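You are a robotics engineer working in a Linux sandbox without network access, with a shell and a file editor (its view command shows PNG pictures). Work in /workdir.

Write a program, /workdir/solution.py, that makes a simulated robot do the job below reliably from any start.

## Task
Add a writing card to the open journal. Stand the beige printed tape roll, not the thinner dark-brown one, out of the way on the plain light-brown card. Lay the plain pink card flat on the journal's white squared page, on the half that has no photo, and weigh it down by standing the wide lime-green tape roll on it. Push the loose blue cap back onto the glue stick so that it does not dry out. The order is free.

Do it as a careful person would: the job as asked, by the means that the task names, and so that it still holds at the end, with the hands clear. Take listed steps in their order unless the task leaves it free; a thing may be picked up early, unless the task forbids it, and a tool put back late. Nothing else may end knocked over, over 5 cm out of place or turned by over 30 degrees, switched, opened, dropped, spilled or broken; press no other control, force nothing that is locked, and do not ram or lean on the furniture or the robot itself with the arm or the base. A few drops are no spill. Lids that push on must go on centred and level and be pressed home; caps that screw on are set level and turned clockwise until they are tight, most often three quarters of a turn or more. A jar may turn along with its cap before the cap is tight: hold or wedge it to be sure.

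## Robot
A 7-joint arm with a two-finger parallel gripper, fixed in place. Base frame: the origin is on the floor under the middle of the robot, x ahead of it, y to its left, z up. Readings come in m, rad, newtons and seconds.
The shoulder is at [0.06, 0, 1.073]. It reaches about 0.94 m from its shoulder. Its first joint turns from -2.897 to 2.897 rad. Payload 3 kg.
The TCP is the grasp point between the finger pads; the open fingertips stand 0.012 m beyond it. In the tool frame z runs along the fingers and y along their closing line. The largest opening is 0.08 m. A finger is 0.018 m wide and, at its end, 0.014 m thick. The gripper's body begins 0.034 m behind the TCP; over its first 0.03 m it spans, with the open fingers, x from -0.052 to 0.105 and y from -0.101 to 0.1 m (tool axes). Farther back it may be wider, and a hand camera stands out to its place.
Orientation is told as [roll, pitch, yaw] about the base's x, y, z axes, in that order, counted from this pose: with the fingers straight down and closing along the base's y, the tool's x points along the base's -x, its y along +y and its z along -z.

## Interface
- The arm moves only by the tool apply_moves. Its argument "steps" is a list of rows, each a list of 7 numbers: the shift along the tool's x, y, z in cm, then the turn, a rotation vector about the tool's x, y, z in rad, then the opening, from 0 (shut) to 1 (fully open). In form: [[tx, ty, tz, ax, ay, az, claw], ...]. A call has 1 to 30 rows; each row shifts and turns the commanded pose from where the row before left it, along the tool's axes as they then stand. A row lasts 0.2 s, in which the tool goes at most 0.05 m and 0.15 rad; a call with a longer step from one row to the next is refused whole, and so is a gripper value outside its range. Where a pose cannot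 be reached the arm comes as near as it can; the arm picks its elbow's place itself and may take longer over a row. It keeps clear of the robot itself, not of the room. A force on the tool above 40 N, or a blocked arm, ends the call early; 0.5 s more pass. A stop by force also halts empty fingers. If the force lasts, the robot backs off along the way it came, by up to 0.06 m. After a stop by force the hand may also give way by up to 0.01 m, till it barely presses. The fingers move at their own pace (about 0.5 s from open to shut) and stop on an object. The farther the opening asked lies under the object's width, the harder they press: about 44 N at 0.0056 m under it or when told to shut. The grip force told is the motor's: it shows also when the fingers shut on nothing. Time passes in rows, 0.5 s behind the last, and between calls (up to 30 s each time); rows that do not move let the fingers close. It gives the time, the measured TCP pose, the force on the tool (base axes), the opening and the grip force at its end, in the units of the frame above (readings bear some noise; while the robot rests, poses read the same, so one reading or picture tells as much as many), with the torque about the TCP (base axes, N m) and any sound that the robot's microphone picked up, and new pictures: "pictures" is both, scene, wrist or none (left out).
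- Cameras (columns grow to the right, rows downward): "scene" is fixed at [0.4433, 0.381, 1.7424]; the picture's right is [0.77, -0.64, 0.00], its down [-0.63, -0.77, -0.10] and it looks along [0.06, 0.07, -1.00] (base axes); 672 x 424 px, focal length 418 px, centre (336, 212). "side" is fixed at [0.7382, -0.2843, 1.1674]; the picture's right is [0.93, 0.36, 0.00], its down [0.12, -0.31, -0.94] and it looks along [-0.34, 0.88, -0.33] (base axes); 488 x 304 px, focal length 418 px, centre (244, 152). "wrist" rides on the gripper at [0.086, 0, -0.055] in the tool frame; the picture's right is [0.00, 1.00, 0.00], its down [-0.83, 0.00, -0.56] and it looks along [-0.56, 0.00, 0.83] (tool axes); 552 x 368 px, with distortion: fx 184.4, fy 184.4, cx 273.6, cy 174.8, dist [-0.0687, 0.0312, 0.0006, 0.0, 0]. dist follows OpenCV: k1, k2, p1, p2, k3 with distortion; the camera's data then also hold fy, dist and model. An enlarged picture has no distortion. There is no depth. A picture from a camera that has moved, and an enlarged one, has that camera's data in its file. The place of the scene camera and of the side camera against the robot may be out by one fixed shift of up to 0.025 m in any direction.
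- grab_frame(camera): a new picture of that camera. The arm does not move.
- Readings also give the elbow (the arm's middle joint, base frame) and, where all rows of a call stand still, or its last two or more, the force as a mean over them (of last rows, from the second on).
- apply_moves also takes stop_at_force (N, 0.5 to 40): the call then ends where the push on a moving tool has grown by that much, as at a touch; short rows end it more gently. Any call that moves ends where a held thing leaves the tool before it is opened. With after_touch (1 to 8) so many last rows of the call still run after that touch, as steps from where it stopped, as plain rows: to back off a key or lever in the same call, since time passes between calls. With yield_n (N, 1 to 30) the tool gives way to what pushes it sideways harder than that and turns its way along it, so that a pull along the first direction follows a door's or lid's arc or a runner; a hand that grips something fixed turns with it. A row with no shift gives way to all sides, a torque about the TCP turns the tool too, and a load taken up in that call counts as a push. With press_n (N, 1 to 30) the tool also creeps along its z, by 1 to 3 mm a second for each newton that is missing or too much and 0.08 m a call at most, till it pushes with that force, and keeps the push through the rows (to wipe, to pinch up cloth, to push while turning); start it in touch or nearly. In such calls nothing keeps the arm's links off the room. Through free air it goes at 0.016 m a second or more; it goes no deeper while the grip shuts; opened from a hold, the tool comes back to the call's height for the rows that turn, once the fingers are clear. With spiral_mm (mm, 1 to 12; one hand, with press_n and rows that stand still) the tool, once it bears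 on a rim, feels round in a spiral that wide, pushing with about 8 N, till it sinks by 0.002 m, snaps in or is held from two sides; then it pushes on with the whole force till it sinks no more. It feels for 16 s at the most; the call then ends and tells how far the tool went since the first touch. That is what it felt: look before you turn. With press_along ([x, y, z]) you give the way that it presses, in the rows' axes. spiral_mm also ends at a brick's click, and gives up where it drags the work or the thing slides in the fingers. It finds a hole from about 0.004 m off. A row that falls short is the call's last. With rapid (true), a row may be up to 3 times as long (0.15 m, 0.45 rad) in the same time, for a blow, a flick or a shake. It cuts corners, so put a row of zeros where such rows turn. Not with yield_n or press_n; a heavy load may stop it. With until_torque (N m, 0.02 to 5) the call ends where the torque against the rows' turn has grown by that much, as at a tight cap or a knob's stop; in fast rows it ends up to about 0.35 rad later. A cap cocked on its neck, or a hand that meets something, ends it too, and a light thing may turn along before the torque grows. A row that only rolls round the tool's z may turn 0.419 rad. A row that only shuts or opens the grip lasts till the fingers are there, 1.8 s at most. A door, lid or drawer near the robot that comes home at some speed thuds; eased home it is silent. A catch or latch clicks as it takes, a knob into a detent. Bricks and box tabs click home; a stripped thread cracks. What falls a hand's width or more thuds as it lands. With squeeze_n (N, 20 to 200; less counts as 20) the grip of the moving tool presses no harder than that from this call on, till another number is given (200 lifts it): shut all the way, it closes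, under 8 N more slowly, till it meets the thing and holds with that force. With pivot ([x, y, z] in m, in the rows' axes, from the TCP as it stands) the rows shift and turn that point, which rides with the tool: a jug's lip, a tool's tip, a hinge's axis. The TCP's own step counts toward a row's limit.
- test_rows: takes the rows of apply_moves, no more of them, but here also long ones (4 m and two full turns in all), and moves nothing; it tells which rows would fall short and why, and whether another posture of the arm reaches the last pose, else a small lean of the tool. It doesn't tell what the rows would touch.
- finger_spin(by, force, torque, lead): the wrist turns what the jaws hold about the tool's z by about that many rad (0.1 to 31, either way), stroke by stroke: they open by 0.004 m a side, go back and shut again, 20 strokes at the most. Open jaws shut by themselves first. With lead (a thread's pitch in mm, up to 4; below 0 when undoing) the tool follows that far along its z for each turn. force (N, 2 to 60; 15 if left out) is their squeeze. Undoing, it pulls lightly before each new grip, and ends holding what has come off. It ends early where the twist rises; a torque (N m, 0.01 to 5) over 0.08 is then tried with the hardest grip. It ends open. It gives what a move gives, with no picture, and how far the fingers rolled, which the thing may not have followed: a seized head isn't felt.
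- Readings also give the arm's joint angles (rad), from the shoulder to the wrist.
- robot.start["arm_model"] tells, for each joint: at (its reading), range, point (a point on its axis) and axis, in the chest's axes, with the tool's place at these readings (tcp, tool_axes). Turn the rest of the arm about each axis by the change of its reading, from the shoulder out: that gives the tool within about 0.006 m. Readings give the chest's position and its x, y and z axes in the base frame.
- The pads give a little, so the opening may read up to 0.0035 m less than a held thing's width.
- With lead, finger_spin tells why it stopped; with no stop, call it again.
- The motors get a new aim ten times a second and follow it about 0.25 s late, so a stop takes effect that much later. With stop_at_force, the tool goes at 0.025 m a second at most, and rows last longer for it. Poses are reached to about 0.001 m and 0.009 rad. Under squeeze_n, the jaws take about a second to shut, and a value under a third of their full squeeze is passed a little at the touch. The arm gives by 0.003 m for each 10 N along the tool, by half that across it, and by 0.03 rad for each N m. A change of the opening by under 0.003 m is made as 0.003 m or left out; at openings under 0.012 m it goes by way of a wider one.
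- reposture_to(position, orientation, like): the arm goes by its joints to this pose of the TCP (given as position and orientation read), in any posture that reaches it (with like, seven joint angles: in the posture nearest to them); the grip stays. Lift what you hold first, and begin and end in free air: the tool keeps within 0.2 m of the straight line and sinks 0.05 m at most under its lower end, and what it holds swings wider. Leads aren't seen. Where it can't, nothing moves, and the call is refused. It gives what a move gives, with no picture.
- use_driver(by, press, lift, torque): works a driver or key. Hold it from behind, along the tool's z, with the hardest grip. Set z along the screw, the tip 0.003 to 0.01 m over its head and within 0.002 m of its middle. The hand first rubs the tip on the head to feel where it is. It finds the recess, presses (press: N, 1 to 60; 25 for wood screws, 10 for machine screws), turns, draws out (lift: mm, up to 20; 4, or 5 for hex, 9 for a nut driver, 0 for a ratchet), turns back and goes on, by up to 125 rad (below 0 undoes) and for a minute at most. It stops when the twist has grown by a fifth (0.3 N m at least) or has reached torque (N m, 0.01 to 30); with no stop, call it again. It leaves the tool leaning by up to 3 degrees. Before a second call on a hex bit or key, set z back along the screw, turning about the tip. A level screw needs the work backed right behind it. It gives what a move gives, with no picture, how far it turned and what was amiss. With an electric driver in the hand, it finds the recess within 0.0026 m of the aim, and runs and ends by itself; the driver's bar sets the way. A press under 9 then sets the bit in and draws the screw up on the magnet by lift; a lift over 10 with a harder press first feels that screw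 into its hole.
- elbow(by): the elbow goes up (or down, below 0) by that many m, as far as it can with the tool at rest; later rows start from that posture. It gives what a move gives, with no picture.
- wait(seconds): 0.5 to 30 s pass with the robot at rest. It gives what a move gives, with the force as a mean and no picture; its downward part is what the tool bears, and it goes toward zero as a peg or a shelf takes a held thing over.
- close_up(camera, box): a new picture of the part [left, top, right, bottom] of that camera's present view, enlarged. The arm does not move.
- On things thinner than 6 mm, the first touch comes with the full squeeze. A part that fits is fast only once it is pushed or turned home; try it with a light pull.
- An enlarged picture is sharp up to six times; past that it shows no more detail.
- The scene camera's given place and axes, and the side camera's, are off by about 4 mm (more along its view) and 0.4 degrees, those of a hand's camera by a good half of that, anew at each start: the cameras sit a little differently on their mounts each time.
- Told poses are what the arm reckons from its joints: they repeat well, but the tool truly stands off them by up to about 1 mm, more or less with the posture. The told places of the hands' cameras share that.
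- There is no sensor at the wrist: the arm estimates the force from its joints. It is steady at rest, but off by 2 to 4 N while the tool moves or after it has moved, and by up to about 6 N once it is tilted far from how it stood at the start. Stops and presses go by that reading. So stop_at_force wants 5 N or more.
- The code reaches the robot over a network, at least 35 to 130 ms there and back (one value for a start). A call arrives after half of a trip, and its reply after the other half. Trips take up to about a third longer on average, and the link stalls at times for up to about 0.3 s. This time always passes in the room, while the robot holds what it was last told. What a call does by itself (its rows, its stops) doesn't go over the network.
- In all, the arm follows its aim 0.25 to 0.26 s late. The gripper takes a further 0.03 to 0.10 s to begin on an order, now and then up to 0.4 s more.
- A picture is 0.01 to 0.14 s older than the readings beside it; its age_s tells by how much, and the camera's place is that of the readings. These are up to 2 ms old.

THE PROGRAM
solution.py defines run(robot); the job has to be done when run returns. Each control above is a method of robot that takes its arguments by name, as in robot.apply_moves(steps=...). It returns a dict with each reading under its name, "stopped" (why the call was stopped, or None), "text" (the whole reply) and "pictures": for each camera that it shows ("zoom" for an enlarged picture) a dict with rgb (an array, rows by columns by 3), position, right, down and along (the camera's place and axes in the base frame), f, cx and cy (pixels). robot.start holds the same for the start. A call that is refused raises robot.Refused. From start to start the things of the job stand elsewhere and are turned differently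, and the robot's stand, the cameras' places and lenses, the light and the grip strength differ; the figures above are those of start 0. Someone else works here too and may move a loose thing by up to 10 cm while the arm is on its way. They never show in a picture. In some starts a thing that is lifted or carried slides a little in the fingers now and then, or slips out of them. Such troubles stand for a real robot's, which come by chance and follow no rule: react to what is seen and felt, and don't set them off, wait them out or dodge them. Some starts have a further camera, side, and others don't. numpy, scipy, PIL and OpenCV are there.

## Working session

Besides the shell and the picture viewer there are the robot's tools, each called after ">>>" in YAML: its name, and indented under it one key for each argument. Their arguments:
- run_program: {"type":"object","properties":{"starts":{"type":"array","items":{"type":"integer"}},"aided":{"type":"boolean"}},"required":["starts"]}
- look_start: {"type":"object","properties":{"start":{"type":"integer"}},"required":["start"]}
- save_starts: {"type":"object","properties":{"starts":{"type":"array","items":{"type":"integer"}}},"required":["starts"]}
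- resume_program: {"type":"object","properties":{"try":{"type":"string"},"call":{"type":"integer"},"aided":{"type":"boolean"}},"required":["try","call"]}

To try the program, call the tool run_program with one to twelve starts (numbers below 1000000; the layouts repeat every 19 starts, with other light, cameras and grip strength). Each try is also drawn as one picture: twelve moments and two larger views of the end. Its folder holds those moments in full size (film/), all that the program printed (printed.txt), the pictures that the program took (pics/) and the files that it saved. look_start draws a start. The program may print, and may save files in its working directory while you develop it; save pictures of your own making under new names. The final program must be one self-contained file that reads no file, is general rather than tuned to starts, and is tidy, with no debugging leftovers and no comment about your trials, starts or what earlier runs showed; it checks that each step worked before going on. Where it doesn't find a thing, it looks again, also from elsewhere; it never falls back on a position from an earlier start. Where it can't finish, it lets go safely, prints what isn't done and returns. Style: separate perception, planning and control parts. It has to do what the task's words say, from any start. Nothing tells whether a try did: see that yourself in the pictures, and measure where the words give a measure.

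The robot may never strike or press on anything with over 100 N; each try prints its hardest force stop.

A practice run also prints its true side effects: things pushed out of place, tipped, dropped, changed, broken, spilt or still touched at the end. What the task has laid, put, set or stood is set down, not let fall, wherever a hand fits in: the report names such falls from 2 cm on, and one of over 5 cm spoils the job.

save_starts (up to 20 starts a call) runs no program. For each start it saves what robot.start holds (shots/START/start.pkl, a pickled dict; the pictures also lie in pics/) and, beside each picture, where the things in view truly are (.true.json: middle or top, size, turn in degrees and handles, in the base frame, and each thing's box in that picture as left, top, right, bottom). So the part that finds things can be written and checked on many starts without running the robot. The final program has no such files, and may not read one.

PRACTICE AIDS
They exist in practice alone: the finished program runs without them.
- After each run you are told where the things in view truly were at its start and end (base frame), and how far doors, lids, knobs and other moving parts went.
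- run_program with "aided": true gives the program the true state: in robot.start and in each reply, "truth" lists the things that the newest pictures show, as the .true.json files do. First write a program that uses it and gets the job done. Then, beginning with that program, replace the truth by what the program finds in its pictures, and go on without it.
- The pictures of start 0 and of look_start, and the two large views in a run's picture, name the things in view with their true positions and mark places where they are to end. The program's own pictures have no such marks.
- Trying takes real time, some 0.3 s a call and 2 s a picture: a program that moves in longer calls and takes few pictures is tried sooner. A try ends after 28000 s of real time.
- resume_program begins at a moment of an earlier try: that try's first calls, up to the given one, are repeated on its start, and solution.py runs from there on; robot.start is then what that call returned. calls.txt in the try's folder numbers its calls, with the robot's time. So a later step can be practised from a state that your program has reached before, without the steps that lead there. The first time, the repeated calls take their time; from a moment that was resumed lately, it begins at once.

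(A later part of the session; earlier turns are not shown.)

```bash
cd /workdir && cat src/50_job.py
```

```text
# ---------------------------------------------------------------- the job

Goal = namedtuple("Goal", "words is_done do needs")
Hold = namedtuple("Hold", "height opening squeeze")     # the TCP over the thing's foot; the opening to take it with
HOLDS = {"beige roll": Hold(0.019, 0.08, 30), "lime roll": Hold(0.025, 0.08, 30), "cap": Hold(0.02, 0.055, 40)}
CARRY_HEIGHT = 0.03                     # of a carried thing over the desk, where nothing is in its way
ATTEMPTS = 5


class Job:
    def __init__(self, robot):
        self.arm = Arm(robot)
        self.eye = Observer(self.arm)
        self.model = self.arm.model
        self.put_back = None            # sets down what is in the hand
        self.lime_home = None
        self.bad_grips = {name: [] for name in HOLDS}
        self.bad_grabs = []

    def run(self):
        beige = Goal("stand the beige tape roll on the light-brown card",
                     lambda: self.stands_on_card("beige roll", "brown card"),
                     lambda: self.stand_on_card("beige roll", "brown card"), None)
        card = Goal("lay the pink card on the free half of the page", self.card_is_laid, self.lay_card, None)
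        lime = Goal("stand the lime tape roll on the pink card",
                    lambda: self.stands_on_card("lime roll", "pink card"),
                    lambda: self.stand_on_card("lime roll", "pink card"), card)
        cap = Goal("push the cap onto the glue stick", self.stick_is_capped, self.cap_stick, None)
        undone = goals = [beige, card, lime, cap]
        self.prepare()
        for _ in range(3):
            failed = []
            for goal in undone:
                if goal.needs in failed or not self.attempt(lambda: self.achieve(goal)):
                    failed.append(goal)
            undone = [goal for goal in goals if not self.attempt(goal.is_done, 2)]
            if not undone:
                break
        self.attempt(self.stand_clear, 2)
        for goal in undone:
            print("Not done:", goal.words)
        if not undone:
            print("All done.")

    def attempt(self, action, attempts=ATTEMPTS):
        """What the action returns; after a setback the hand is freed and the action is tried again."""
        for _ in range(attempts):
            try:
                return action()
            except Setback as setback:
                print("Setback:", setback)
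                self.recover()
        return None

    @staticmethod
    def achieve(goal):
        if not goal.is_done():
            goal.do()
            if not goal.is_done():
                raise Setback(f"the try to {goal.words} did not work out")
        return True

    def recover(self):
        """Set down what the hand holds, in its place or else right below, and lift the hand clear."""
        for step in (self.put_back, self.lower_load):
            if self.arm.holding:
                self.try_once(step)
        self.try_once(lambda: self.arm.open(max(self.arm.opening, min(self.arm.width + 0.01, MAX_OPENING), 0.04)))
        self.try_once(self.stand_clear)

    @staticmethod
    def try_once(action):
        try:
            action()
        except Setback as setback:
            print("Setback:", setback)

    def lower_load(self):
        self.arm.feel(Pose(at_height(self.arm.pose.position, self.eye.desk + FINGERTIP), self.arm.pose.axes))

    def stand_clear(self):
        pose = self.arm.pose
        rise = self.eye.desk + HEADROOM + 0.03 + depth_below(pose.axes, hand_boxes(MAX_OPENING)) - pose.position[2]
        if rise > 0:
            self.arm.shift(rise * UP, step=0.02)

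    def obstacles(self, *without):
        return obstacle_points(self.eye.places, without)

    def mind_stick(self, *places):
        """The glue stick is easily knocked over: before low work near it, see that it still stands where it did."""
        for name in ("glue stick", "capped stick"):
            stick = self.eye.places.get(name)
            if stick and any(gap(stick.position, place.position) < 0.3 for place in places):
                self.try_once(lambda: self.eye.locate(name))

    # -- getting ready

    def prepare(self):
        self.attempt(lambda: self.eye.calibrate_camera("pink card"))
        for name in ("brown card", "page", "beige roll", "lime roll", "cap", "glue stick"):
            self.attempt(lambda: self.eye.locate(name), 1)
        self.attempt(self.feel_desk)

    def feel_desk(self):
        card = self.eye.locate("pink card")
        descent = plan_descent(self.model, card.position + FINGERTIP * UP, 0.0, 0.03, self.obstacles("pink card"))
        if descent is None:
            raise Setback("the hand has no room to touch the desk")
        self.arm.opening = 0.03
        self.eye.hover(raised(descent[1], 0.05))
        self.touch(descent[1], 0.012)
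        self.eye.correct_height(self.arm.pose.position[2] - FINGERTIP)
        self.stand_clear()

    def touch(self, pose, doubt):
        """Bring the fingertips lightly down on a surface, whose height is known within a doubt."""
        self.arm.approach(raised(pose, doubt))
        if not self.arm.feel(raised(pose, -doubt), step=0.001):
            raise Setback("the fingers met no ground")

    # -- standing things

    def plan_move(self, name, target, *around_target):
        """Poses to take a cylinder and to stand it on a point."""
        hold, source = HOLDS[name], self.eye.places[name].position
        flat = ("page", "pink card", "brown card")
        return plan_transfer(self.model, source + hold.height * UP, target + hold.height * UP, hold.opening,
                             self.obstacles(name, *flat), self.obstacles(name, *flat, *around_target),
                             self.bad_grips[name])

    def take(self, name, pose):
        """Grip a standing cylinder, looking at it from above and again from between the fingers."""
        hold, cylinder = HOLDS[name], CYLINDERS[name]
        self.arm.opening = hold.opening
        self.eye.hover(raised(pose, cylinder.height + 0.015))
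        try:
            for _ in range(2):
                seen = self.eye.glance(name)
                if seen is None or gap(seen.position, pose.position) > 0.006:
                    raise Setback(f"the {name} has moved")
                pose = Pose(seen.position + hold.height * UP, pose.axes)
                self.arm.approach(pose)
            self.arm.shut(hold.squeeze)
            if abs(self.arm.width - 2 * cylinder.radius) > 0.004:
                self.arm.open(hold.opening)
                raise Setback(f"the fingers missed the {name}")
        except Setback:
            self.bad_grips[name].append(pose.axes)
            raise
        self.put_back = lambda: self.set_down(name, pose)

    def carry(self, name, pose):
        """Bring the held cylinder over a pose, as low as is free."""
        hold, cylinder = HOLDS[name], CYLINDERS[name]
        reach = cylinder.radius + 0.01
        boxes = hand_boxes(2 * cylinder.radius) + [((-reach, -reach, -0.01), (reach, reach, hold.height))]
        lowest = max(self.eye.desk + CARRY_HEIGHT + hold.height, pose.position[2] + 0.02)
        poses = plan_carry(self.model, self.arm.pose, pose, boxes, self.obstacles(name), lowest)
        self.arm.go(poses[0], step=0.015)
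        self.arm.go(*poses[1:])
        if self.arm.width < 2 * cylinder.radius - 0.008:
            self.arm.holding = False
            raise Setback(f"the {name} slipped out of the fingers")

    def set_down(self, name, pose):
        if gap(self.arm.pose.position, pose.position) > 0.015:
            self.carry(name, pose)
        self.arm.go(Pose(at_height(pose.position, self.arm.pose.position[2]), pose.axes))
        if not (self.arm.feel(raised(pose, 0.004)) or self.arm.feel(raised(pose, -0.012), step=0.001)):
            raise Setback(f"the {name} met no ground")
        self.arm.open(HOLDS[name].opening)
        self.eye.places[name] = Sighting(pose.position - HOLDS[name].height * UP, 0.0, 0.0)
        self.arm.shift(0.04 * UP, step=0.015)

    def stand_on_card(self, name, card_name):
        card = self.eye.locate(card_name)
        self.mind_stick(card, self.eye.places[name])
        roll = self.eye.locate(name)
        if name == "lime roll" and self.lime_home is None:
            self.lime_home = roll.position
        take, put = self.plan_move(name, card.position)
        self.take(name, take)
        self.carry(name, put)
        seen = self.eye.glance(card_name, held=CYLINDERS[name])
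        if seen is None or gap(seen.position, card.position) > 0.012:
            raise Setback(f"the {card_name} has moved")
        self.set_down(name, Pose(seen.position + HOLDS[name].height * UP, put.axes))

    def stands_on_card(self, name, card_name):
        roll = self.eye.locate(name)
        card = self.eye.places.get(card_name)
        if card is None or gap(card.position, roll.position) > 0.03:
            return False
        card = self.eye.glance(card_name) or self.eye.locate(card_name)
        offset = np.abs((roll.position - card.position) @ turn(card.yaw * UP))[:2]
        return bool(np.all(offset + CYLINDERS[name].radius < [CARD_LENGTH / 2, CARD_WIDTH / 2]))

    # -- the pink card

    def card_is_laid(self):
        card = self.eye.locate("pink card")
        page = self.eye.places.get("page")
        if page and gap(card.position, page.position) < 0.05:
            page = self.eye.glance("page") or page
        return page is not None and lies_on(card, page, 0.01)

    def lay_card(self):
        page = self.eye.locate("page")
        beige, lime = (self.eye.places.get(name) for name in ("beige roll", "lime roll"))
        if beige and gap(beige.position, page.position) < 0.09:
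            raise Setback("the beige roll is still on the page")
        if self.lime_home is not None and lime and gap(lime.position, page.position) < 0.09:
            self.eye.locate("lime roll")
            take, put = self.plan_move("lime roll", self.lime_home)
            self.take("lime roll", take)
            self.set_down("lime roll", put)
        if gap(self.eye.places["pink card"].position, page.position) > 0.05:
            self.put_card_down(*self.pinch_card(self.bring_card_to_edge()))
        goal = page._replace(position=self.eye.ground(page.position))
        self.slide_card([goal], lambda card: lies_on(card, page, 0.006) or gap(card.position, page.position) > 0.06, "page")

    def slide_card(self, goals, outcome, *under):
        """Slide the card towards one of the goals, stroke by stroke, till outcome(card) has something to return."""
        edge = self.eye.edge
        card = self.eye.locate("pink card")
        for _ in range(15):
            result = outcome(card)
            if result:
                return result
            obstacles = self.obstacles("pink card", *under)
            clutter = (lambda points: np.zeros(1)) if under else self.eye.clutter_map()
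            strokes = plan_slide(self.model, card, goals, edge, obstacles, clutter) \
                or plan_slide(self.model, card, roomy_goals(card, edge, obstacles), edge, obstacles, clutter)
            if strokes is None:
                raise Setback("there is no free way to slide the pink card")
            self.stroke_card(strokes[0])
            card = self.eye.glance("pink card") or self.eye.locate("pink card")
        raise Setback("the pink card does not follow the fingers")

    def stroke_card(self, stroke):
        first, last = stroke_poses(stroke)
        self.arm.opening = stroke.grip.opening
        self.eye.hover(raised(first, 0.035))
        seen = self.eye.glance("pink card")
        if seen and gap(seen.position, stroke.start) < 0.005:
            self.touch(first, 0.006)
            self.arm.rub(last)
            done = np.clip(gap(self.arm.pose.position, first.position) / gap(last.position, first.position), 0, 1)
            place = stroke.start + done * (stroke.end - stroke.start)
            self.eye.places["pink card"] = Sighting(place[:3], place[3], 0.0)
        self.stand_clear()

    def bring_card_to_edge(self):
        """Slide the card till one end overhangs the desk where the hand can get at it."""
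        card = self.eye.places["pink card"]
        nearest = min(edge_goals(self.model, self.eye.edge, self.bad_grabs), default=card,
                      key=lambda goal: gap(goal.position, card.position))
        self.mind_stick(card, nearest)
        self.eye.measure_edge(nearest.position)
        edge = self.eye.edge
        return self.slide_card(edge_goals(self.model, edge, self.bad_grabs),
                               lambda card: overhangs(card, edge) and plan_grab(self.model, edge, card.position, self.bad_grabs))

    def pinch_card(self, grab):
        """Take the overhanging card by its faces and lift it; returns the hand's side and the card's free length."""
        arm, edge = self.arm, self.eye.edge
        card = self.eye.places["pink card"]
        yaw = bearing(edge.inward) + wrap(card.yaw - bearing(edge.inward), math.pi)
        forward, axes = heading(yaw), pitched(yaw, 0, grab.side)
        length = ((card.position - edge.point) @ edge.inward + 0.009 + FINGERTIP) + CARD_LENGTH / 2
        pinch = Pose(card.position + (CARD_LENGTH / 2 - length) * forward + 0.0005 * UP, axes)
        before = Pose(pinch.position - 0.05 * forward, axes)
        arm.opening = 0.04
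        self.eye.hover(Pose(before.position + 0.22 * UP, leaning(self.model.azimuth(before.position))))
        try:
            arm.reposture(raised(before, 0.22), grab.joints)
            arm.go(raised(before, 0.07))
            seen = self.eye.glance("pink card")
            if seen and gap(seen.position, card.position) < 0.005:
                arm.go(before, step=0.02)
                arm.approach(pinch)
                arm.shut(40)
        except Setback:
            self.bad_grabs.append(card.position)
            arm.go(Pose(at_height(before.position, arm.pose.position[2]), arm.pose.axes), step=0.01)
            raise
        if not arm.holding:
            raise Setback("the pink card has moved")
        self.put_back = lambda: self.put_card_down(grab.side, length)
        arm.go(raised(pinch, 0.02), step=0.007)
        arm.go(Pose(pinch.position + 0.045 * UP + 0.02 * forward, pitched(yaw, 0.25, grab.side)),
               Pose(pinch.position + 0.095 * UP + 0.03 * forward, pitched(yaw, LAY_PITCH, grab.side)), step=0.015)
        if self.eye.glance("pink card", card.position):
            arm.holding = False
            raise Setback("the fingers missed the pink card")
        return grab.side, length

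    def put_card_down(self, side, length):
        arm, page = self.arm, self.eye.places["page"]
        boxes = hand_boxes(0) + [((-CARD_WIDTH / 2, 0, 0), (CARD_WIDTH / 2, 0, length))]
        for _ in range(3):
            middle = self.eye.ground(page.position)
            poses = plan_lay(middle + 0.0005 * UP, page.yaw, side, length, 0.03)
            route = plan_carry(self.model, arm.pose, poses[0], boxes, self.obstacles("pink card"),
                               poses[0].position[2] + CARRY_HEIGHT)
            arm.go(route[0], step=0.015)
            arm.go(*route[1:])
            page = self.eye.glance("page", radius=0.11) or page
            if gap(page.position, middle) < 0.008:
                break
        arm.feel(poses[0])
        arm.open(0.03)
        arm.go(*poses[1:], step=0.005, turn_step=0.06)
        self.eye.places["pink card"] = Sighting(middle, page.yaw, 0.0)
        arm.shift(0.04 * UP, step=0.015)

    # -- the glue stick

    def stick_is_capped(self):
        stick = self.eye.places.get("capped stick")
        return bool(stick and self.eye.inspect("capped stick", stick.position))

    def cap_stick(self):
        arm, eye = self.arm, self.eye
        stick = eye.locate("glue stick")
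        eye.locate("cap")
        eye.places.pop("capped stick", None)
        take, put = self.plan_move("cap", stick.position + STICK_SHOULDER * UP, "glue stick")
        self.take("cap", take)
        self.carry("cap", raised(put, 0.015))
        home = self.centre_cap(raised(put, 0.028))
        arm.feel(raised(home, -0.003), step=0.0015)
        if arm.pose.position[2] > home.position[2] + 0.005:
            arm.shift(0.015 * UP, step=0.005)
            raise Setback("the cap caught on the stick's tip")
        arm.press_home()
        arm.open(HOLDS["cap"].opening)
        eye.places["capped stick"] = eye.places.pop("glue stick")
        del eye.places["cap"]
        arm.shift(0.04 * UP, step=0.01)

    def centre_cap(self, pose):
        """Bring the held cap exactly over the stick; returns the pose at which it will be home."""
        arm, eye = self.arm, self.eye
        arm.go(pose, step=0.01)
        level = turn(bearing(pose.axes[:, 1]) * UP - math.pi / 2 * UP)
        for _ in range(6):
            cap, share = fit_cap(eye.wrist_view(arm.pose.position - 0.008 * UP, 0.03),
                                 Pose(arm.pose.position - HOLDS["cap"].height * UP, level), held=True)
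            stick = eye.glance("glue stick", held=Cylinder(0.008, 0.02))
            if stick is None or share < 0.3:
                raise Setback("the cap and the glue stick are not to be seen together")
            miss = stick.position + STICK_SHOULDER * UP - cap.position
            if math.hypot(*miss[:2]) < 0.0005:
                return Pose(arm.pose.position + miss, pose.axes)
            arm.go(Pose(arm.pose.position + miss * [1, 1, 0], pose.axes), step=0.005)
        raise Setback("the cap does not come to rest over the glue stick")


def run(robot):
    Job(robot).run()
```

```bash
cd /workdir && cat src/10_percept.py
```

```text
# ---------------------------------------------------------------- perception

Sighting = namedtuple("Sighting", "position yaw score")     # position: the middle of the thing's foot
Shape = namedtuple("Shape", "parts seed symmetry")          # symmetry None: round, it faces the camera
Edge = namedtuple("Edge", "point inward")                   # the desk's near edge


class View:
    """A picture with its camera model, and its colours as they differ from the desk's."""

    def __init__(self, picture, shift=(0.0, 0.0, 0.0), blockers=()):
        self.rgb = np.asarray(picture["rgb"])
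        self.height, self.width = self.rgb.shape[:2]
        self.origin = np.asarray(picture["position"], float) + shift
        self.axes = np.array([picture["right"], picture["down"], picture["along"]], float)
        self.focal = np.array([picture["f"], picture.get("fy", picture["f"])], float)
        self.centre = np.array([picture["cx"], picture["cy"]], float) - 0.5
        self.dist = np.zeros(5) if picture.get("dist") is None else np.asarray(picture["dist"], float)
        self.clear = np.ones((self.height, self.width), np.float32)
        for points in blockers:
            ahead = points[(points - self.origin) @ self.axes[2] > 0.01]
            if len(ahead) > 2:
                pixels = np.clip(self.project(ahead), -3000, 3000).astype(np.int32)
                cv2.fillConvexPoly(self.clear, cv2.convexHull(pixels), 0.0)
        self.light, self.red, self.yellow = self._against_desk()
        self._colours = {}

    def _against_desk(self):
        """Log brightness, red-green and yellow-blue, each less the value of the bare desk nearby."""
        r, g, b = np.moveaxis(np.log(cv2.GaussianBlur(self.rgb.astype(np.float32), (0, 0), 0.6) + 6), -1, 0)
        tones = np.dstack([(r + g + b) / 3, r - g, (r + g) / 2 - b])
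        small = cv2.resize(tones, None, fx=0.25, fy=0.25, interpolation=cv2.INTER_AREA)
        light, red, yellow = np.moveaxis(small, -1, 0)
        rough = cv2.morphologyEx(light, cv2.MORPH_GRADIENT, np.ones((3, 3), np.uint8))
        usable = (rough < 0.12) & (light < 5.5) & (cv2.resize(self.clear, light.shape[::-1]) > 0.99)
        greyness = np.exp(-((red - 0.05) / 0.2) ** 2 - ((yellow - 0.12) / 0.3) ** 2)
        votes, reds, yellows = np.histogram2d(red.ravel(), yellow.ravel(), 60, [(-0.5, 0.7)] * 2,
                                              weights=(usable * greyness * np.exp(light)).ravel())
        i, j = np.unravel_index(cv2.GaussianBlur(votes, (0, 0), 1.0).argmax(), votes.shape)
        desk = np.zeros_like(small) + np.float32([0, reds[i] + 0.01, yellows[j] + 0.01])
        for _ in range(3):
            alike = usable & (np.abs(red - desk[..., 1]) < 0.05) & (np.abs(yellow - desk[..., 2]) < 0.08)
            weight = (alike & (light > desk[..., 0] - 0.25)).astype(np.float32)[..., None] + 1e-12
            sums = np.dstack([small * weight, weight])
            sums = cv2.GaussianBlur(sums, (0, 0), 5) + 0.02 * cv2.GaussianBlur(sums, (0, 0), 16) \
                + 1e-4 * sums.mean((0, 1))
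            desk = sums[..., :3] / sums[..., 3:]
        return np.moveaxis(tones - cv2.resize(desk, (self.width, self.height)), -1, 0).copy()

    def colour(self, name):
        if name not in self._colours:
            if name.startswith("not "):
                self._colours[name] = 1 - self.colour(name[4:])
            else:
                self._colours[name] = COLOURS[name](self.light, self.red, self.yellow).astype(np.float32)
        return self._colours[name]

    def project(self, points):
        """Pixels of points in the base frame; those behind the lens land far outside the picture."""
        local = (np.asarray(points, float) - self.origin) @ self.axes.T
        x, y = np.moveaxis(np.clip(local[..., :2] / np.maximum(local[..., 2:], 1e-3), -9, 9), -1, 0)
        if self.dist.any():
            k1, k2, p1, p2, k3 = self.dist
            r2 = x * x + y * y
            gain = 1 + r2 * (k1 + r2 * (k2 + r2 * k3))
            x, y = (x * gain + 2 * p1 * x * y + p2 * (r2 + 2 * x * x),
                    y * gain + p1 * (r2 + 2 * y * y) + 2 * p2 * x * y)
        return np.where(local[..., 2:] > 1e-3, np.stack([x, y], -1) * self.focal + self.centre, -1e4)

    @staticmethod
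    def read(image, pixels):
        """The image's values at a 2-D array of pixels; 0 outside it."""
        pixels = pixels.astype(np.float32)
        return cv2.remap(image, pixels[..., 0], pixels[..., 1], cv2.INTER_LINEAR)

    def sees(self, points):
        """Whether each of these points is in the picture and not behind the robot."""
        return self.read(self.clear, self.project(np.atleast_2d(points))[None])[0] > 0.99


COLOURS = {
    "pink": lambda v, r, y: ramp(r, .06, .12) * ramp(r, .55, .4) * ramp(r - y, -.12, -.02) * ramp(v, -1.1, -.7),
    "tan": lambda v, r, y: ramp(y, .2, .34) * ramp(r, .07, .14) * ramp(y - r, .03, .12) * ramp(v, -1.5, -1.1),
    "beige": lambda v, r, y: ramp(y, .14, .28) * ramp(r, -.02, .04) * ramp(v, -1.8, -1.3),
    "lime": lambda v, r, y: ramp(y, .3, .55) * ramp(r, .08, 0),
    "blue": lambda v, r, y: ramp(y, -.18, -.38) * ramp(r, -.1, -.3),
    "dark": lambda v, r, y: ramp(v, -.45, -.85),
    "hole": lambda v, r, y: np.maximum(ramp(v, -.35, -.75) * ramp(y, .42, .25), ramp(v, -1.2, -1.6) * ramp(y, .9, .6)),
    "bluish": lambda v, r, y: ramp(y + r, -.06, -.4) * ramp(v, -.15, -.4),
    "grey": lambda v, r, y: (.6 + .4 * ramp(v, -.1, -.5)) * ramp(np.hypot(r, y), .5, .25),
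    "desk": lambda v, r, y: ramp(np.hypot(r, .7 * y), .17, .09) * ramp(v, -1.15, -.7),
    "paper": lambda v, r, y: ramp(np.hypot(r, .7 * (y + .08)), .17, .1) * ramp(v, -.6, -.3),
    "paper or pink": lambda v, r, y: np.maximum(COLOURS["paper"](v, r, y), COLOURS["pink"](v, r, y)),
    "bright": lambda v, r, y: ramp(np.hypot(r, y), .15, .3) * ramp(v, -1.2, -.8),
}


def around(colour, cylinder, power, margins=(0.003, 0.007)):
    """Parts just outside the outline of a standing cylinder seen from +x: before, behind, left and right."""
    radii, heights = cylinder.radius + np.array(margins), np.linspace(0, cylinder.height, 4)
    return [(colour, points, power) for points in (
        arcs(radii, [0], -60, 60, 5), arcs(radii, [cylinder.height], 120, 240, 5),
        arcs(radii, heights, 90, 90, 1), arcs(radii, heights, -90, -90, 1))]


def flank(cylinder, heights):
    return arcs([cylinder.radius], heights, -55, 55, 5)


def card_shape(colour):
    points, normals = rim(CARD_LENGTH, CARD_WIDTH)
    inside = np.vstack([points - margin * normals for margin in (0.002, 0.006, 0.018)])
    outside = np.vstack([points + margin * normals for margin in (0.002, 0.007)])
    return Shape([(colour, inside, 1.5), ("not " + colour, outside, 1.5)], (colour, [0, 0.028, 0]), math.pi)


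def roll_shape(roll, top_colour, flank_colour):
    top = arcs([BORE_RADIUS + 0.002, roll.radius - 0.002], [roll.height], count=11, last=147)
    bore = arcs([0.005, BORE_RADIUS - 0.004], [roll.height], count=8, last=135)
    return Shape([(top_colour, top, 2), ("hole", bore, 1.2),
                  (flank_colour, flank(roll, np.array([0.2, 0.5, 0.8]) * roll.height), 0.3),
                  *around("not " + top_colour, roll, 0.08, (0.002, 0.004))],
                 (top_colour, [0, roll.radius - 0.005, roll.height]), None)


def cap_shape(cap):
    top = arcs([0.005, cap.radius - 0.002], [cap.height], count=8, last=135)
    return Shape([("blue", np.vstack([top, flank(cap, [0.003, 0.01, 0.018, 0.025])]), 1.2),
                  *around("not blue", cap, 0.4, (0.002, 0.005)), *around("desk", cap, 0.25, (0.005, 0.012))],
                 ("blue", [cap.radius - 0.003, 0, cap.height - 0.006]), None)


def stick_shape(stick):
    """Two blue bands with a grey or black label between them, under a pale tip."""
    foot, band = np.array([0.003, 0.009]), np.array([0.061, 0.063])
    beside = arcs([stick.radius + 0.004, stick.radius + 0.009], np.r_[foot, band], -90, 90, 2)
    tip = arcs([0.002, 0.006], [stick.height], count=4, last=90)
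    return Shape([("bluish", flank(stick, foot), 0.8), ("bluish", flank(stick, band), 0.8),
                  ("grey", flank(stick, np.linspace(0.018, 0.053, 5)), 1), ("desk", tip, 0.7),
                  ("not blue", beside, 2), *around("desk", stick, 0.08, (0.004, 0.012))],
                 ("bluish", [stick.radius, 0, 0.006]), None)


def capped_shape(stick):
    """A blue foot and a blue head with the label between them."""
    foot, head = np.array([0.003, 0.009]), np.linspace(0.062, 0.09, 8)
    beside = arcs([stick.radius + 0.004, stick.radius + 0.009], np.r_[foot, head], -90, 90, 2)
    return Shape([("bluish", flank(stick, foot), 0.8), ("bluish", flank(stick, head), 2),
                  ("not blue", flank(stick, np.linspace(0.018, 0.053, 5)), 1), ("not blue", beside, 2),
                  *around("not blue", stick, 0.3)], ("bluish", [stick.radius, 0, 0.006]), None)


def page_shape():
    """The journal about the middle of its free half page; x points to the photo, y away from the spine."""
    middle = np.array([PHOTO_OFFSET, 0, PAGE_HEIGHT])
    photo = middle + grid(np.linspace(-0.045, 0.045, 7), np.linspace(-0.032, 0.032, 5))
    margins = [middle + grid(np.linspace(-0.045, 0.045, 7), [side * (PHOTO_WIDTH / 2 + 0.004)]) for side in (-1, 1)]
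    free = grid(np.linspace(-0.04, 0.046, 7), np.linspace(-0.042, 0.042, 5), [PAGE_HEIGHT])
    facing = grid(np.linspace(-0.038, 0.14, 7), [-0.06, -0.095, -0.13], [PAGE_HEIGHT])
    beyond = grid([-0.08], np.linspace(-0.13, 0.04, 7))
    return Shape([("dark", photo, 1), *[("paper", margin, 0.4) for margin in margins], ("paper or pink", free, 0.7),
                  ("bright", facing, 0.5), ("desk", beyond, 0.5)], ("dark", middle), 2 * math.pi)


SHAPES = {"pink card": card_shape("pink"), "brown card": card_shape("tan"), "page": page_shape(),
          "beige roll": roll_shape(CYLINDERS["beige roll"], "tan", "beige"),
          "lime roll": roll_shape(CYLINDERS["lime roll"], "lime", "lime"),
          "cap": cap_shape(CYLINDERS["cap"]), "glue stick": stick_shape(CYLINDERS["glue stick"]),
          "capped stick": capped_shape(CYLINDERS["capped stick"])}


def shape_yaws(view, shape, positions, yaws):
    if shape.symmetry:
        return yaws
    return np.arctan2(view.origin[1] - positions[:, 1], view.origin[0] - positions[:, 0])


def shape_scores(view, shape, positions, yaws):
    """How well the shape fits at each of many places, from 0 to 1; hidden points count as doubtful."""
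    yaws = shape_yaws(view, shape, positions, yaws)
    scores = np.ones(len(positions))
    for first in range(0, len(positions), 5000):
        batch = slice(first, first + 5000)
        for colour, points, power in shape.parts:
            pixels = view.project(placed(points, positions[batch], yaws[batch]))
            clear = view.read(view.clear, pixels)
            support = view.read(view.colour(colour), pixels) * clear + 0.3 * (1 - clear)
            scores[batch] *= (0.02 + 0.98 * support.mean(1)) ** power
    return scores


def find_shape(view, shape, centre, radius, allowed=None, count=1):
    """The best places for a shape within a radius of a centre and at its height, best first."""
    step = 0.008 if shape.symmetry else 0.004
    span = np.arange(-radius, radius + step / 2, step)
    spots = grid(span, span)
    spots = spots[np.hypot(spots[:, 0], spots[:, 1]) <= radius] + centre
    if allowed is not None:
        spots = spots[allowed(spots)]
    seed_colour, seed_point = shape.seed
    seed_image = cv2.dilate(view.colour(seed_colour) * view.clear, np.ones((3, 3), np.uint8))
    trials = []
    for yaw in np.arange(0, shape.symmetry or 0.1, math.pi / 18):
        yaws = shape_yaws(view, shape, spots, np.full(len(spots), yaw))
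        u, v = np.rint(view.project(placed(np.array([seed_point], float), spots, yaws)[:, 0])).astype(int).T
        hit = (u >= 0) & (v >= 0) & (u < view.width) & (v < view.height)
        hit[hit] = seed_image[v[hit], u[hit]] > 0.4
        trials.append(np.column_stack([spots[hit], yaws[hit]]))
    trials = np.vstack(trials)
    sketch = shape._replace(parts=[(colour, points[::3], power) for colour, points, power in shape.parts])
    scores = shape_scores(view, sketch, trials[:, :3], trials[:, 3])
    found = []
    while len(found) < count + 3 and len(scores) and scores.max() > 0:
        best = trials[scores.argmax()]
        scores[np.hypot(*(trials[:, :2] - best[:2]).T) < 0.025] = 0
        found.append(climb(view, shape, best, step))
    found.sort(key=lambda sighting: -sighting.score)
    return [s for i, s in enumerate(found) if all(gap(s.position, t.position) > 0.02 for t in found[:i])][:count]


def climb(view, shape, place, step):
    """Improve a place (x, y, z, yaw) on ever finer grids."""
    offsets = np.linspace(-1, 1, 5)
    moves = grid(offsets, offsets, offsets * 20 if shape.symmetry else [0.0])
    moves = np.insert(moves, 2, 0.0, axis=1)
    for size in (step, step / 2, step / 4):
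        trials = place + moves * size
        scores = shape_scores(view, shape, trials[:, :3], trials[:, 3])
        place = np.average(trials, 0, np.exp((scores / scores.max() - 1) / 0.01))
    return Sighting(place[:3], place[3], scores.max())


Piece = namedtuple("Piece", "image points normals tangents")    # of an outline; the image is brighter inside


def find_edges(view, piece, reach):
    """Near each point of a piece: the edge's pixel, its normal in the picture and how sure it is."""
    offsets = np.linspace(-1, 1, 41)
    normals = np.cross(piece.tangents, piece.points - view.origin)
    normals *= (np.sign((normals * piece.normals).sum(1)) / np.linalg.norm(normals, axis=1))[:, None]
    pixels = view.project(piece.points[:, None] + reach * offsets[:, None] * normals[:, None])
    drops = -np.gradient(cv2.GaussianBlur(view.read(piece.image, pixels), (7, 1), 1.2), axis=1)
    peak = (drops * (1 - 0.5 * offsets ** 2)).argmax(1)
    strength = drops[np.arange(len(peak)), peak]
    crest = np.maximum(drops - 0.5 * strength[:, None], 0) * (np.abs(np.arange(41) - peak[:, None]) < 9)
    edge = piece.points + reach * ((crest @ offsets) / (crest.sum(1) + 1e-9))[:, None] * normals
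    along = view.project(edge + 1e-3 * piece.tangents) - view.project(edge)
    across = along[:, ::-1] * [1, -1] / (np.linalg.norm(along, axis=1, keepdims=True) + 1e-9)
    seen = view.read(view.clear, pixels).min(1) > 0.99
    typical = max(np.percentile(strength[seen], 70), 0.005) if seen.any() else 1.0
    return view.project(edge), across, seen * ramp(strength / typical, 0.15, 0.6)


def fit_outline(view, outline, guess, reaches, pull=1.0):
    """Adjust a model's numbers till its outline(numbers), a list of pieces, lies on the picture's edges.

    pull holds each number to its guess (pixels per unit). Returns the numbers and the
    share of the outline that lies on an edge."""
    numbers = guess = np.array(guess, float)
    distance = np.linalg.norm(outline(guess)[0].points.mean(0) - view.origin)
    slack = 1 + 0.0003 * view.focal[0] / distance       # pixels by which a true edge may miss the model
    for reach in reaches:
        found = [find_edges(view, piece, reach) for piece in outline(numbers)]
        targets, across, weights = (np.concatenate(column) for column in zip(*found))

        def misses(trial):
            pixels = view.project(np.vstack([piece.points for piece in outline(trial)]))
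            return ((pixels - targets) * across).sum(1)

        numbers = least_squares(lambda trial: np.r_[misses(trial) * weights, (trial - guess) * pull], numbers,
                                loss="soft_l1", f_scale=slack / 4, x_scale=1e-3).x
    return numbers, float(np.mean((np.abs(misses(numbers)) < slack) * weights))


def level_piece(image, points, normals, position, yaw):
    normals = placed(normals, np.zeros(3), yaw)
    return Piece(image, placed(points, position, yaw), normals, np.cross(UP, normals))


def fit_card(view, sighting, image, free_height=False):
    """A card's place from its edges; with free_height its distance follows from its size."""
    points, normals = rim(CARD_LENGTH, CARD_WIDTH, 12)
    numbers, share = fit_outline(view, lambda n: [level_piece(image, points, normals, n[:3], n[3])],
                                 [*sighting.position, sighting.yaw], (0.007, 0.004, 0.003),
                                 np.array([1, 1, 1 if free_height else 1e5, 1]))
    return Sighting(numbers[:3], numbers[3], sighting.score), share


def fit_page(view, sighting):
    """The free half page's place from the rim of the photo on the other half."""
    points, normals = rim(PHOTO_LENGTH, PHOTO_WIDTH, 10)
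    dark, z = -view.light, sighting.position[2]

    def outline(n):
        middle = at_height(n, z + PAGE_HEIGHT) + PHOTO_OFFSET * heading(n[2])
        return [level_piece(dark, points, normals, middle, n[2] + PHOTO_TURN)]

    numbers, share = fit_outline(view, outline, [*sighting.position[:2], sighting.yaw], (0.008, 0.005, 0.003))
    return Sighting(at_height(numbers, z), numbers[2], sighting.score), share


def fit_roll(view, sighting, roll):
    """A tape roll's place from the rim of its bore, the far rim of its top and the near rim of its foot."""
    bore, dull = arcs([1.0], [0]), -(view.light + view.yellow)

    def outline(n):
        front = facing(view, Pose(at_height(n, sighting.position[2]), np.eye(3)))
        return [level_piece(dull, (BORE_RADIUS + n[2]) * bore, bore, front.position + roll.height * UP, 0.0),
                rim_piece(view.yellow, front, roll.radius, roll.height, 1, 180),
                rim_piece(view.yellow, front, roll.radius, 0, -1)]

    numbers, share = fit_outline(view, outline, [*sighting.position[:2], 0], (0.005, 0.003, 0.002),
                                 np.array([300, 300, 2000]))
    return sighting._replace(position=at_height(numbers, sighting.position[2])), share


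def fit_stick(view, sighting):
    """A standing glue stick's place from the rims of its two blue bands."""
    blue, radius = -(view.red + view.yellow), CYLINDERS["glue stick"].radius

    def outline(n):
        frame = facing(view, Pose(at_height(n, sighting.position[2]), np.eye(3)))
        return [rim_piece(blue, frame, radius, height, way)
                for height, way in ((0, -1), (STICK_BANDS[0], 1), (STICK_BANDS[1], -1))]

    numbers, share = fit_outline(view, outline, sighting.position[:2], (0.004, 0.002, 0.0015))
    return sighting._replace(position=at_height(numbers, sighting.position[2])), share


def fit_cap(view, frame, held=False):
    """The frame of the cap's rim; a held cap may also have slid, or tipped about the frame's y axis."""
    blue, cap = -(view.red + view.yellow), CYLINDERS["cap"]
    deep = blue - 0.7 * view.light

    def moved(n):
        return Pose(frame.position + frame.axes @ n[:3], frame.axes @ turn([0, n[3], 0]))

    def outline(n):
        front = facing(view, moved(n))
        rims = [rim_piece(blue, front, CAP_RIMS[0], 0, -1), rim_piece(blue, front, CAP_RIMS[1], cap.height, 1, 180)]
        return rims if held else [*rims, side_piece(view, deep, front, cap.radius + n[4], 0.001, cap.height - 0.003)]

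    numbers, share = fit_outline(view, outline, np.zeros(5), (0.007, 0.004, 0.002, 0.0015),
                                 np.array([700, 1, 300, 30, 500] if held else [1, 1, 1e5, 1e4, 500]))
    return moved(numbers), share


def facing(view, frame):
    """A cylinder's frame, turned about its axis till x points to the camera."""
    return Pose(frame.position, frame.axes @ turn(bearing((view.origin - frame.position) @ frame.axes) * UP))


def framed_piece(image, frame, points, normals, tangents):
    return Piece(image, frame.position + points @ frame.axes.T, normals @ frame.axes.T, tangents @ frame.axes.T)


def rim_piece(image, frame, radius, height, way, middle=0):
    """An arc of a cylinder's rim round an angle in degrees; way is 1 if the image is brighter below it, else -1."""
    points = arcs([radius], [height], middle - 65, middle + 65, 15)
    return framed_piece(image, frame, points, 0 * points + way * UP, np.cross(UP, points) / radius)


def side_piece(view, image, frame, radius, low, high):
    """The two lines along which the camera's rays graze a cylinder."""
    distance = (view.origin - frame.position) @ frame.axes[:, 0]
    graze = math.degrees(math.acos(min(radius / distance, 0.99)))
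    points = arcs([radius], np.linspace(low, high, 10), -graze, graze, 2)
    return framed_piece(image, frame, points, points * [1, 1, 0] / radius, 0 * points + UP)


def find_desk_edge(view, desk):
    """The straight border, facing the robot, between the desk's colour and the floor's."""
    angles, distances, _ = grid(np.radians(np.arange(-180, 180, 2)), np.arange(0.1, 0.6, 0.01)).T
    feet = np.stack([distances * np.cos(angles), distances * np.sin(angles), desk + 0 * angles], -1)
    sides = [view.project(placed(grid([offset], np.linspace(-0.8, 0.8, 33)), feet, angles))
             for offset in (-0.015, 0.015, 0.05)]
    outer, inner, farther = (view.read(view.colour("desk"), pixels) for pixels in sides)
    seen = view.read(view.clear, sides[0]) * view.read(view.clear, sides[1])
    best = (seen * (np.minimum(inner, farther) - outer)).sum(1).argmax()
    return Edge(feet[best], heading(angles[best]))


def fit_desk_edge(view, edge, near, span):
    """The edge, refined within a span to both sides of a point; the camera must be over the desk."""
    foot = near - ((near - edge.point) @ edge.inward) * edge.inward
    foot[2] = edge.point[2]
    points = grid([0.0], np.linspace(-span, span, 40))
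    image = view.colour("desk") + 0.5 * view.light
    numbers, share = fit_outline(
        view, lambda n: [level_piece(image, points, 0 * points + [-1, 0, 0], foot + n[0] * edge.inward, n[1])],
        [0.0, bearing(edge.inward)], (0.045, 0.02, 0.008, 0.004))
    return Edge(foot + numbers[0] * edge.inward, heading(numbers[1])), share


def refine(view, name, sighting):
    """A sighting made exact by the thing's edges, and the share of them that was found."""
    if name == "page":
        return fit_page(view, sighting)
    if name.endswith("card"):
        return fit_card(view, sighting, view.red if name == "pink card" else view.yellow)
    if name.endswith("roll"):
        return fit_roll(view, sighting, CYLINDERS[name])
    if name.endswith("stick"):
        return fit_stick(view, sighting)
    frame, share = fit_cap(view, Pose(sighting.position, np.eye(3)))
    return sighting._replace(position=frame.position), share


def hand_blockers(pose, opening, held=None):
    """Convex parts of the hand, and of a held cylinder, that hide things from a camera."""
    parts = [grid([-0.03, 0.022], np.linspace(-0.105, 0.105, 9), [-0.034, -0.04])]
    for side in (-1, 1):
        tip = grid([-0.011, 0.011], side * (opening / 2 + np.array([-0.001, 0.016])), [0.0145, -0.008])
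        root = grid([-0.013, 0.013], side * (opening / 2 + np.array([0.004, 0.032])), [-0.034])
        parts.append(np.vstack([tip, root]))
    if held is not None:
        parts.append(arcs([held.radius + 0.006], [-0.02, held.height]))
    return [pose.position + part @ pose.axes.T for part in parts]
```

```bash
cd /workdir && cat build.sh dev/tail.py dev/ed.py && ls runs | tail -30 && sed -n 100,125p runs/022_start108/calls.txt | cut -c1-260
```

```text
#!/bin/bash
# build.sh [dev]: concatenate src/*.py into solution.py (dev adds the logging harness)
cd /workdir; python3 - "$1" <<'P'
import glob,sys
s='\n\n\n'.join(open(f).read().strip('\n') for f in sorted(glob.glob('src/*.py')))+'\n'
open('dev/prog.py','w').write(s)
if sys.argv[1]=='dev': s+=open('dev/tail.py').read()
open('solution.py','w').write(s); compile(s,'solution.py','exec'); print(s.count('\n'),'lines')
P


# ======== dev harness (not part of the final program)
import json, pickle, time, traceback, builtins
TN={'beige roll':'vintage label tape roll','brown card':'kraft journalling card','pink card':'pink journalling card','page':'squared page lower half','lime roll':'wide lime tape roll','glue stick':'glue stick','capped stick':'glue stick','cap':'glue cap'}
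LOG=open('log.txt','w'); TRUTH={}; VIEWS=[]
def L(*a): LOG.write(' '.join(str(x) for x in a)+'\n'); LOG.flush()
np.set_printoptions(precision=4,suppress=True,linewidth=200)
SB=[]; JOB=[]
def print(*a):
    L('PRINT',*a)
    if not str(a[0]).startswith('Setback'): builtins.print(*a)
    elif len(SB)<6: SB.append('#%d %s;'%(NC[0],str(a[1])[:45]))
_ji=Job.__init__
def ji(self,robot): JOB.append(self); _ji(self,robot)
Job.__init__=ji
_call=Arm.call; NC=[0]
def call(self,control,**kw):
    r=_call(self,control,**kw); NC[0]+=1
    for th in r.get('truth') or []:
        if th['name'] in TN.values():
            o=TRUTH.get(th['name']); c=th.get('centre',th.get('top'))
            if o and (np.linalg.norm(np.subtract(c,o.get('centre',o.get('top'))))>0.0025 or abs(th.get('tilt',0)-o.get('tilt',0))>1): L('   TRUE',th['name'][:9],c,th['yaw'],th.get('tilt'))
            TRUTH[th['name']]=th
    if 'position' in r: L('  #%d'%NC[0],control[:5],len(kw.get('steps',[])),{k:v for k,v in kw.items() if k in('press_n','stop_at_force','squeeze_n')} or '','t',r['clock'],r['position'],'F',r['contact_force'],'w',r['grip_width'],(r['stopped'] or '')[:100])
    else: VIEWS.append(dict(call=NC[0],pic=list(r['pictures'].values())[0],pose=tuple(self.pose),width=self.width,truth=dict(TRUTH)))
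    return r
Arm.call=call
_rec=Observer.recognise
def recognise(self,view,name,near,radius,expected=None):
    s=_rec(self,view,name,near,radius,expected); t=TRUTH.get(TN[name]); VIEWS[-1].update(name=name,near=near,radius=radius,error=self.camera_error.copy())
    if s is None:
        f=find_shape(view,SHAPES[name],self.ground(near),radius,self.on_desk); L('  #%d'%NC[0],'SEE',name,'None r',radius,f and round(f[0].score,2))
    else: L('  #%d'%NC[0],'SEE',name,s.position,round(math.degrees(s.yaw),1),'score %.2f'%s.score,'' if not t else 'err %s'%((s.position-t.get('centre',t.get('top')))[:2]*1000).round(1))
    return s
Observer.recognise=recognise
def traced(cls,n,show=None):
    f=getattr(cls,n)
    def g(self,*a,**k):
        L(n,*[x for x in a if isinstance(x,str)]); r=f(self,*a,**k)
        if show: L('  ->',show(self,r))
        return r
    setattr(cls,n,g)
for n in 'take carry set_down slide_card pinch_card put_card_down cap_stick recover'.split(): traced(Job,n)
traced(Job,'plan_move',lambda s,r:[s.model.to_polar(p).round(2) for p in r]); traced(Job,'centre_cap',lambda s,r:r.position)
traced(Observer,'locate'); traced(Observer,'calibrate_camera',lambda s,r:(s.camera_error,s.desk)); traced(Observer,'correct_height',lambda s,r:(s.camera_error,s.desk))
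traced(Observer,'measure_edge',lambda s,r:(s.edge.point@s.edge.inward,math.degrees(bearing(s.edge.inward))))
_fc=fit_cap
def fit_cap(view,frame,held=False):
    f,sh=_fc(view,frame,held)
    if held:
        t=TRUTH.get('glue cap'); L('  held cap',(f.position-frame.position)@frame.axes*1000,'tilt %.1f share %.2f'%(math.degrees(turn_between(frame.axes,f.axes)[1]),sh),t and ('err',(f.position+0.014*f.axes[:,2]-t['centre'])*1000,t['tilt']))
    return f,sh
_ps=plan_slide
def plan_slide(model,*a):
    t0=time.process_time(); s=_ps(model,*a); s and L('  slide',len(s),s[0].start,s[0].end,np.round(s[0].grip,2),round(time.process_time()-t0,1)); return s
_run=run
def run(robot):
    t0=time.time()
    try: _run(robot)
    except Exception: L(traceback.format_exc()); builtins.print(traceback.format_exc()[-600:])
    P=JOB[0].eye.places
    try:
        R=turn(P['page'].yaw*UP); f=lambda a,b:((P[a].position-P[b].position)@R*1000)[:2].round(1)
        builtins.print('card',f('pink card','page'),round(math.degrees(wrap(P['pink card'].yaw-P['page'].yaw,math.pi))),'lime',f('lime roll','pink card'),'beige',f('beige roll','brown card'),'|',*SB)
    except KeyError: builtins.print(*SB)
    L('real',time.time()-t0,'cpu',time.process_time()); pickle.dump(VIEWS,open('views.pkl','wb'))
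def sub(p,old,new):
    p='/workdir/'+p; s=open(p).read(); assert s.count(old)==1,(p,old[:60],s.count(old)); open(p,'w').write(s.replace(old,new))
def between(p,a,b,new):
    p='/workdir/'+p; s=open(p).read(); i=s.index(a); j=s.index(b,i) if b else len(s); open(p,'w').write(s[:i]+new+s[j:])
H,P,L,C,O,J='src/00_head.py','src/10_percept.py','src/20_plan.py','src/30_control.py','src/40_observer.py','src/50_job.py'
005_start0
006_start0
007_start0
008_start0
009_start0
013_start1
013_start2
013_start3
013_start6
014_start0
014_start4
015_start0
016_start1
016_start3
016_start7
016_start9
017_start7
017_start9
018_start3
018_start9
019_start3
019_start9
020_start7
020_start9
021_start7
021_start9
022_start100
022_start103
022_start107
022_start108
100 139.0 s reposture_to
101 140.4 s apply_moves
102 140.6 s close_up
103 142.1 s apply_moves
104 145.3 s apply_moves
105 146.8 s apply_moves
106 148.0 s apply_moves
107 150.1 s apply_moves
108 150.3 s close_up
109 152.2 s apply_moves
110 155.9 s apply_moves
111 156.0 s grab_frame
112 162.4 s apply_moves
113 163.6 s apply_moves
114 167.7 s apply_moves
115 168.9 s apply_moves
116 170.2 s apply_moves
117 173.2 s apply_moves
118 173.4 s close_up
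119 173.6 s grab_frame
120 173.8 s grab_frame
121 177.6 s apply_moves
122 177.8 s close_up
123 178.0 s grab_frame
124 182.8 s apply_moves
125 182.9 s close_up
```

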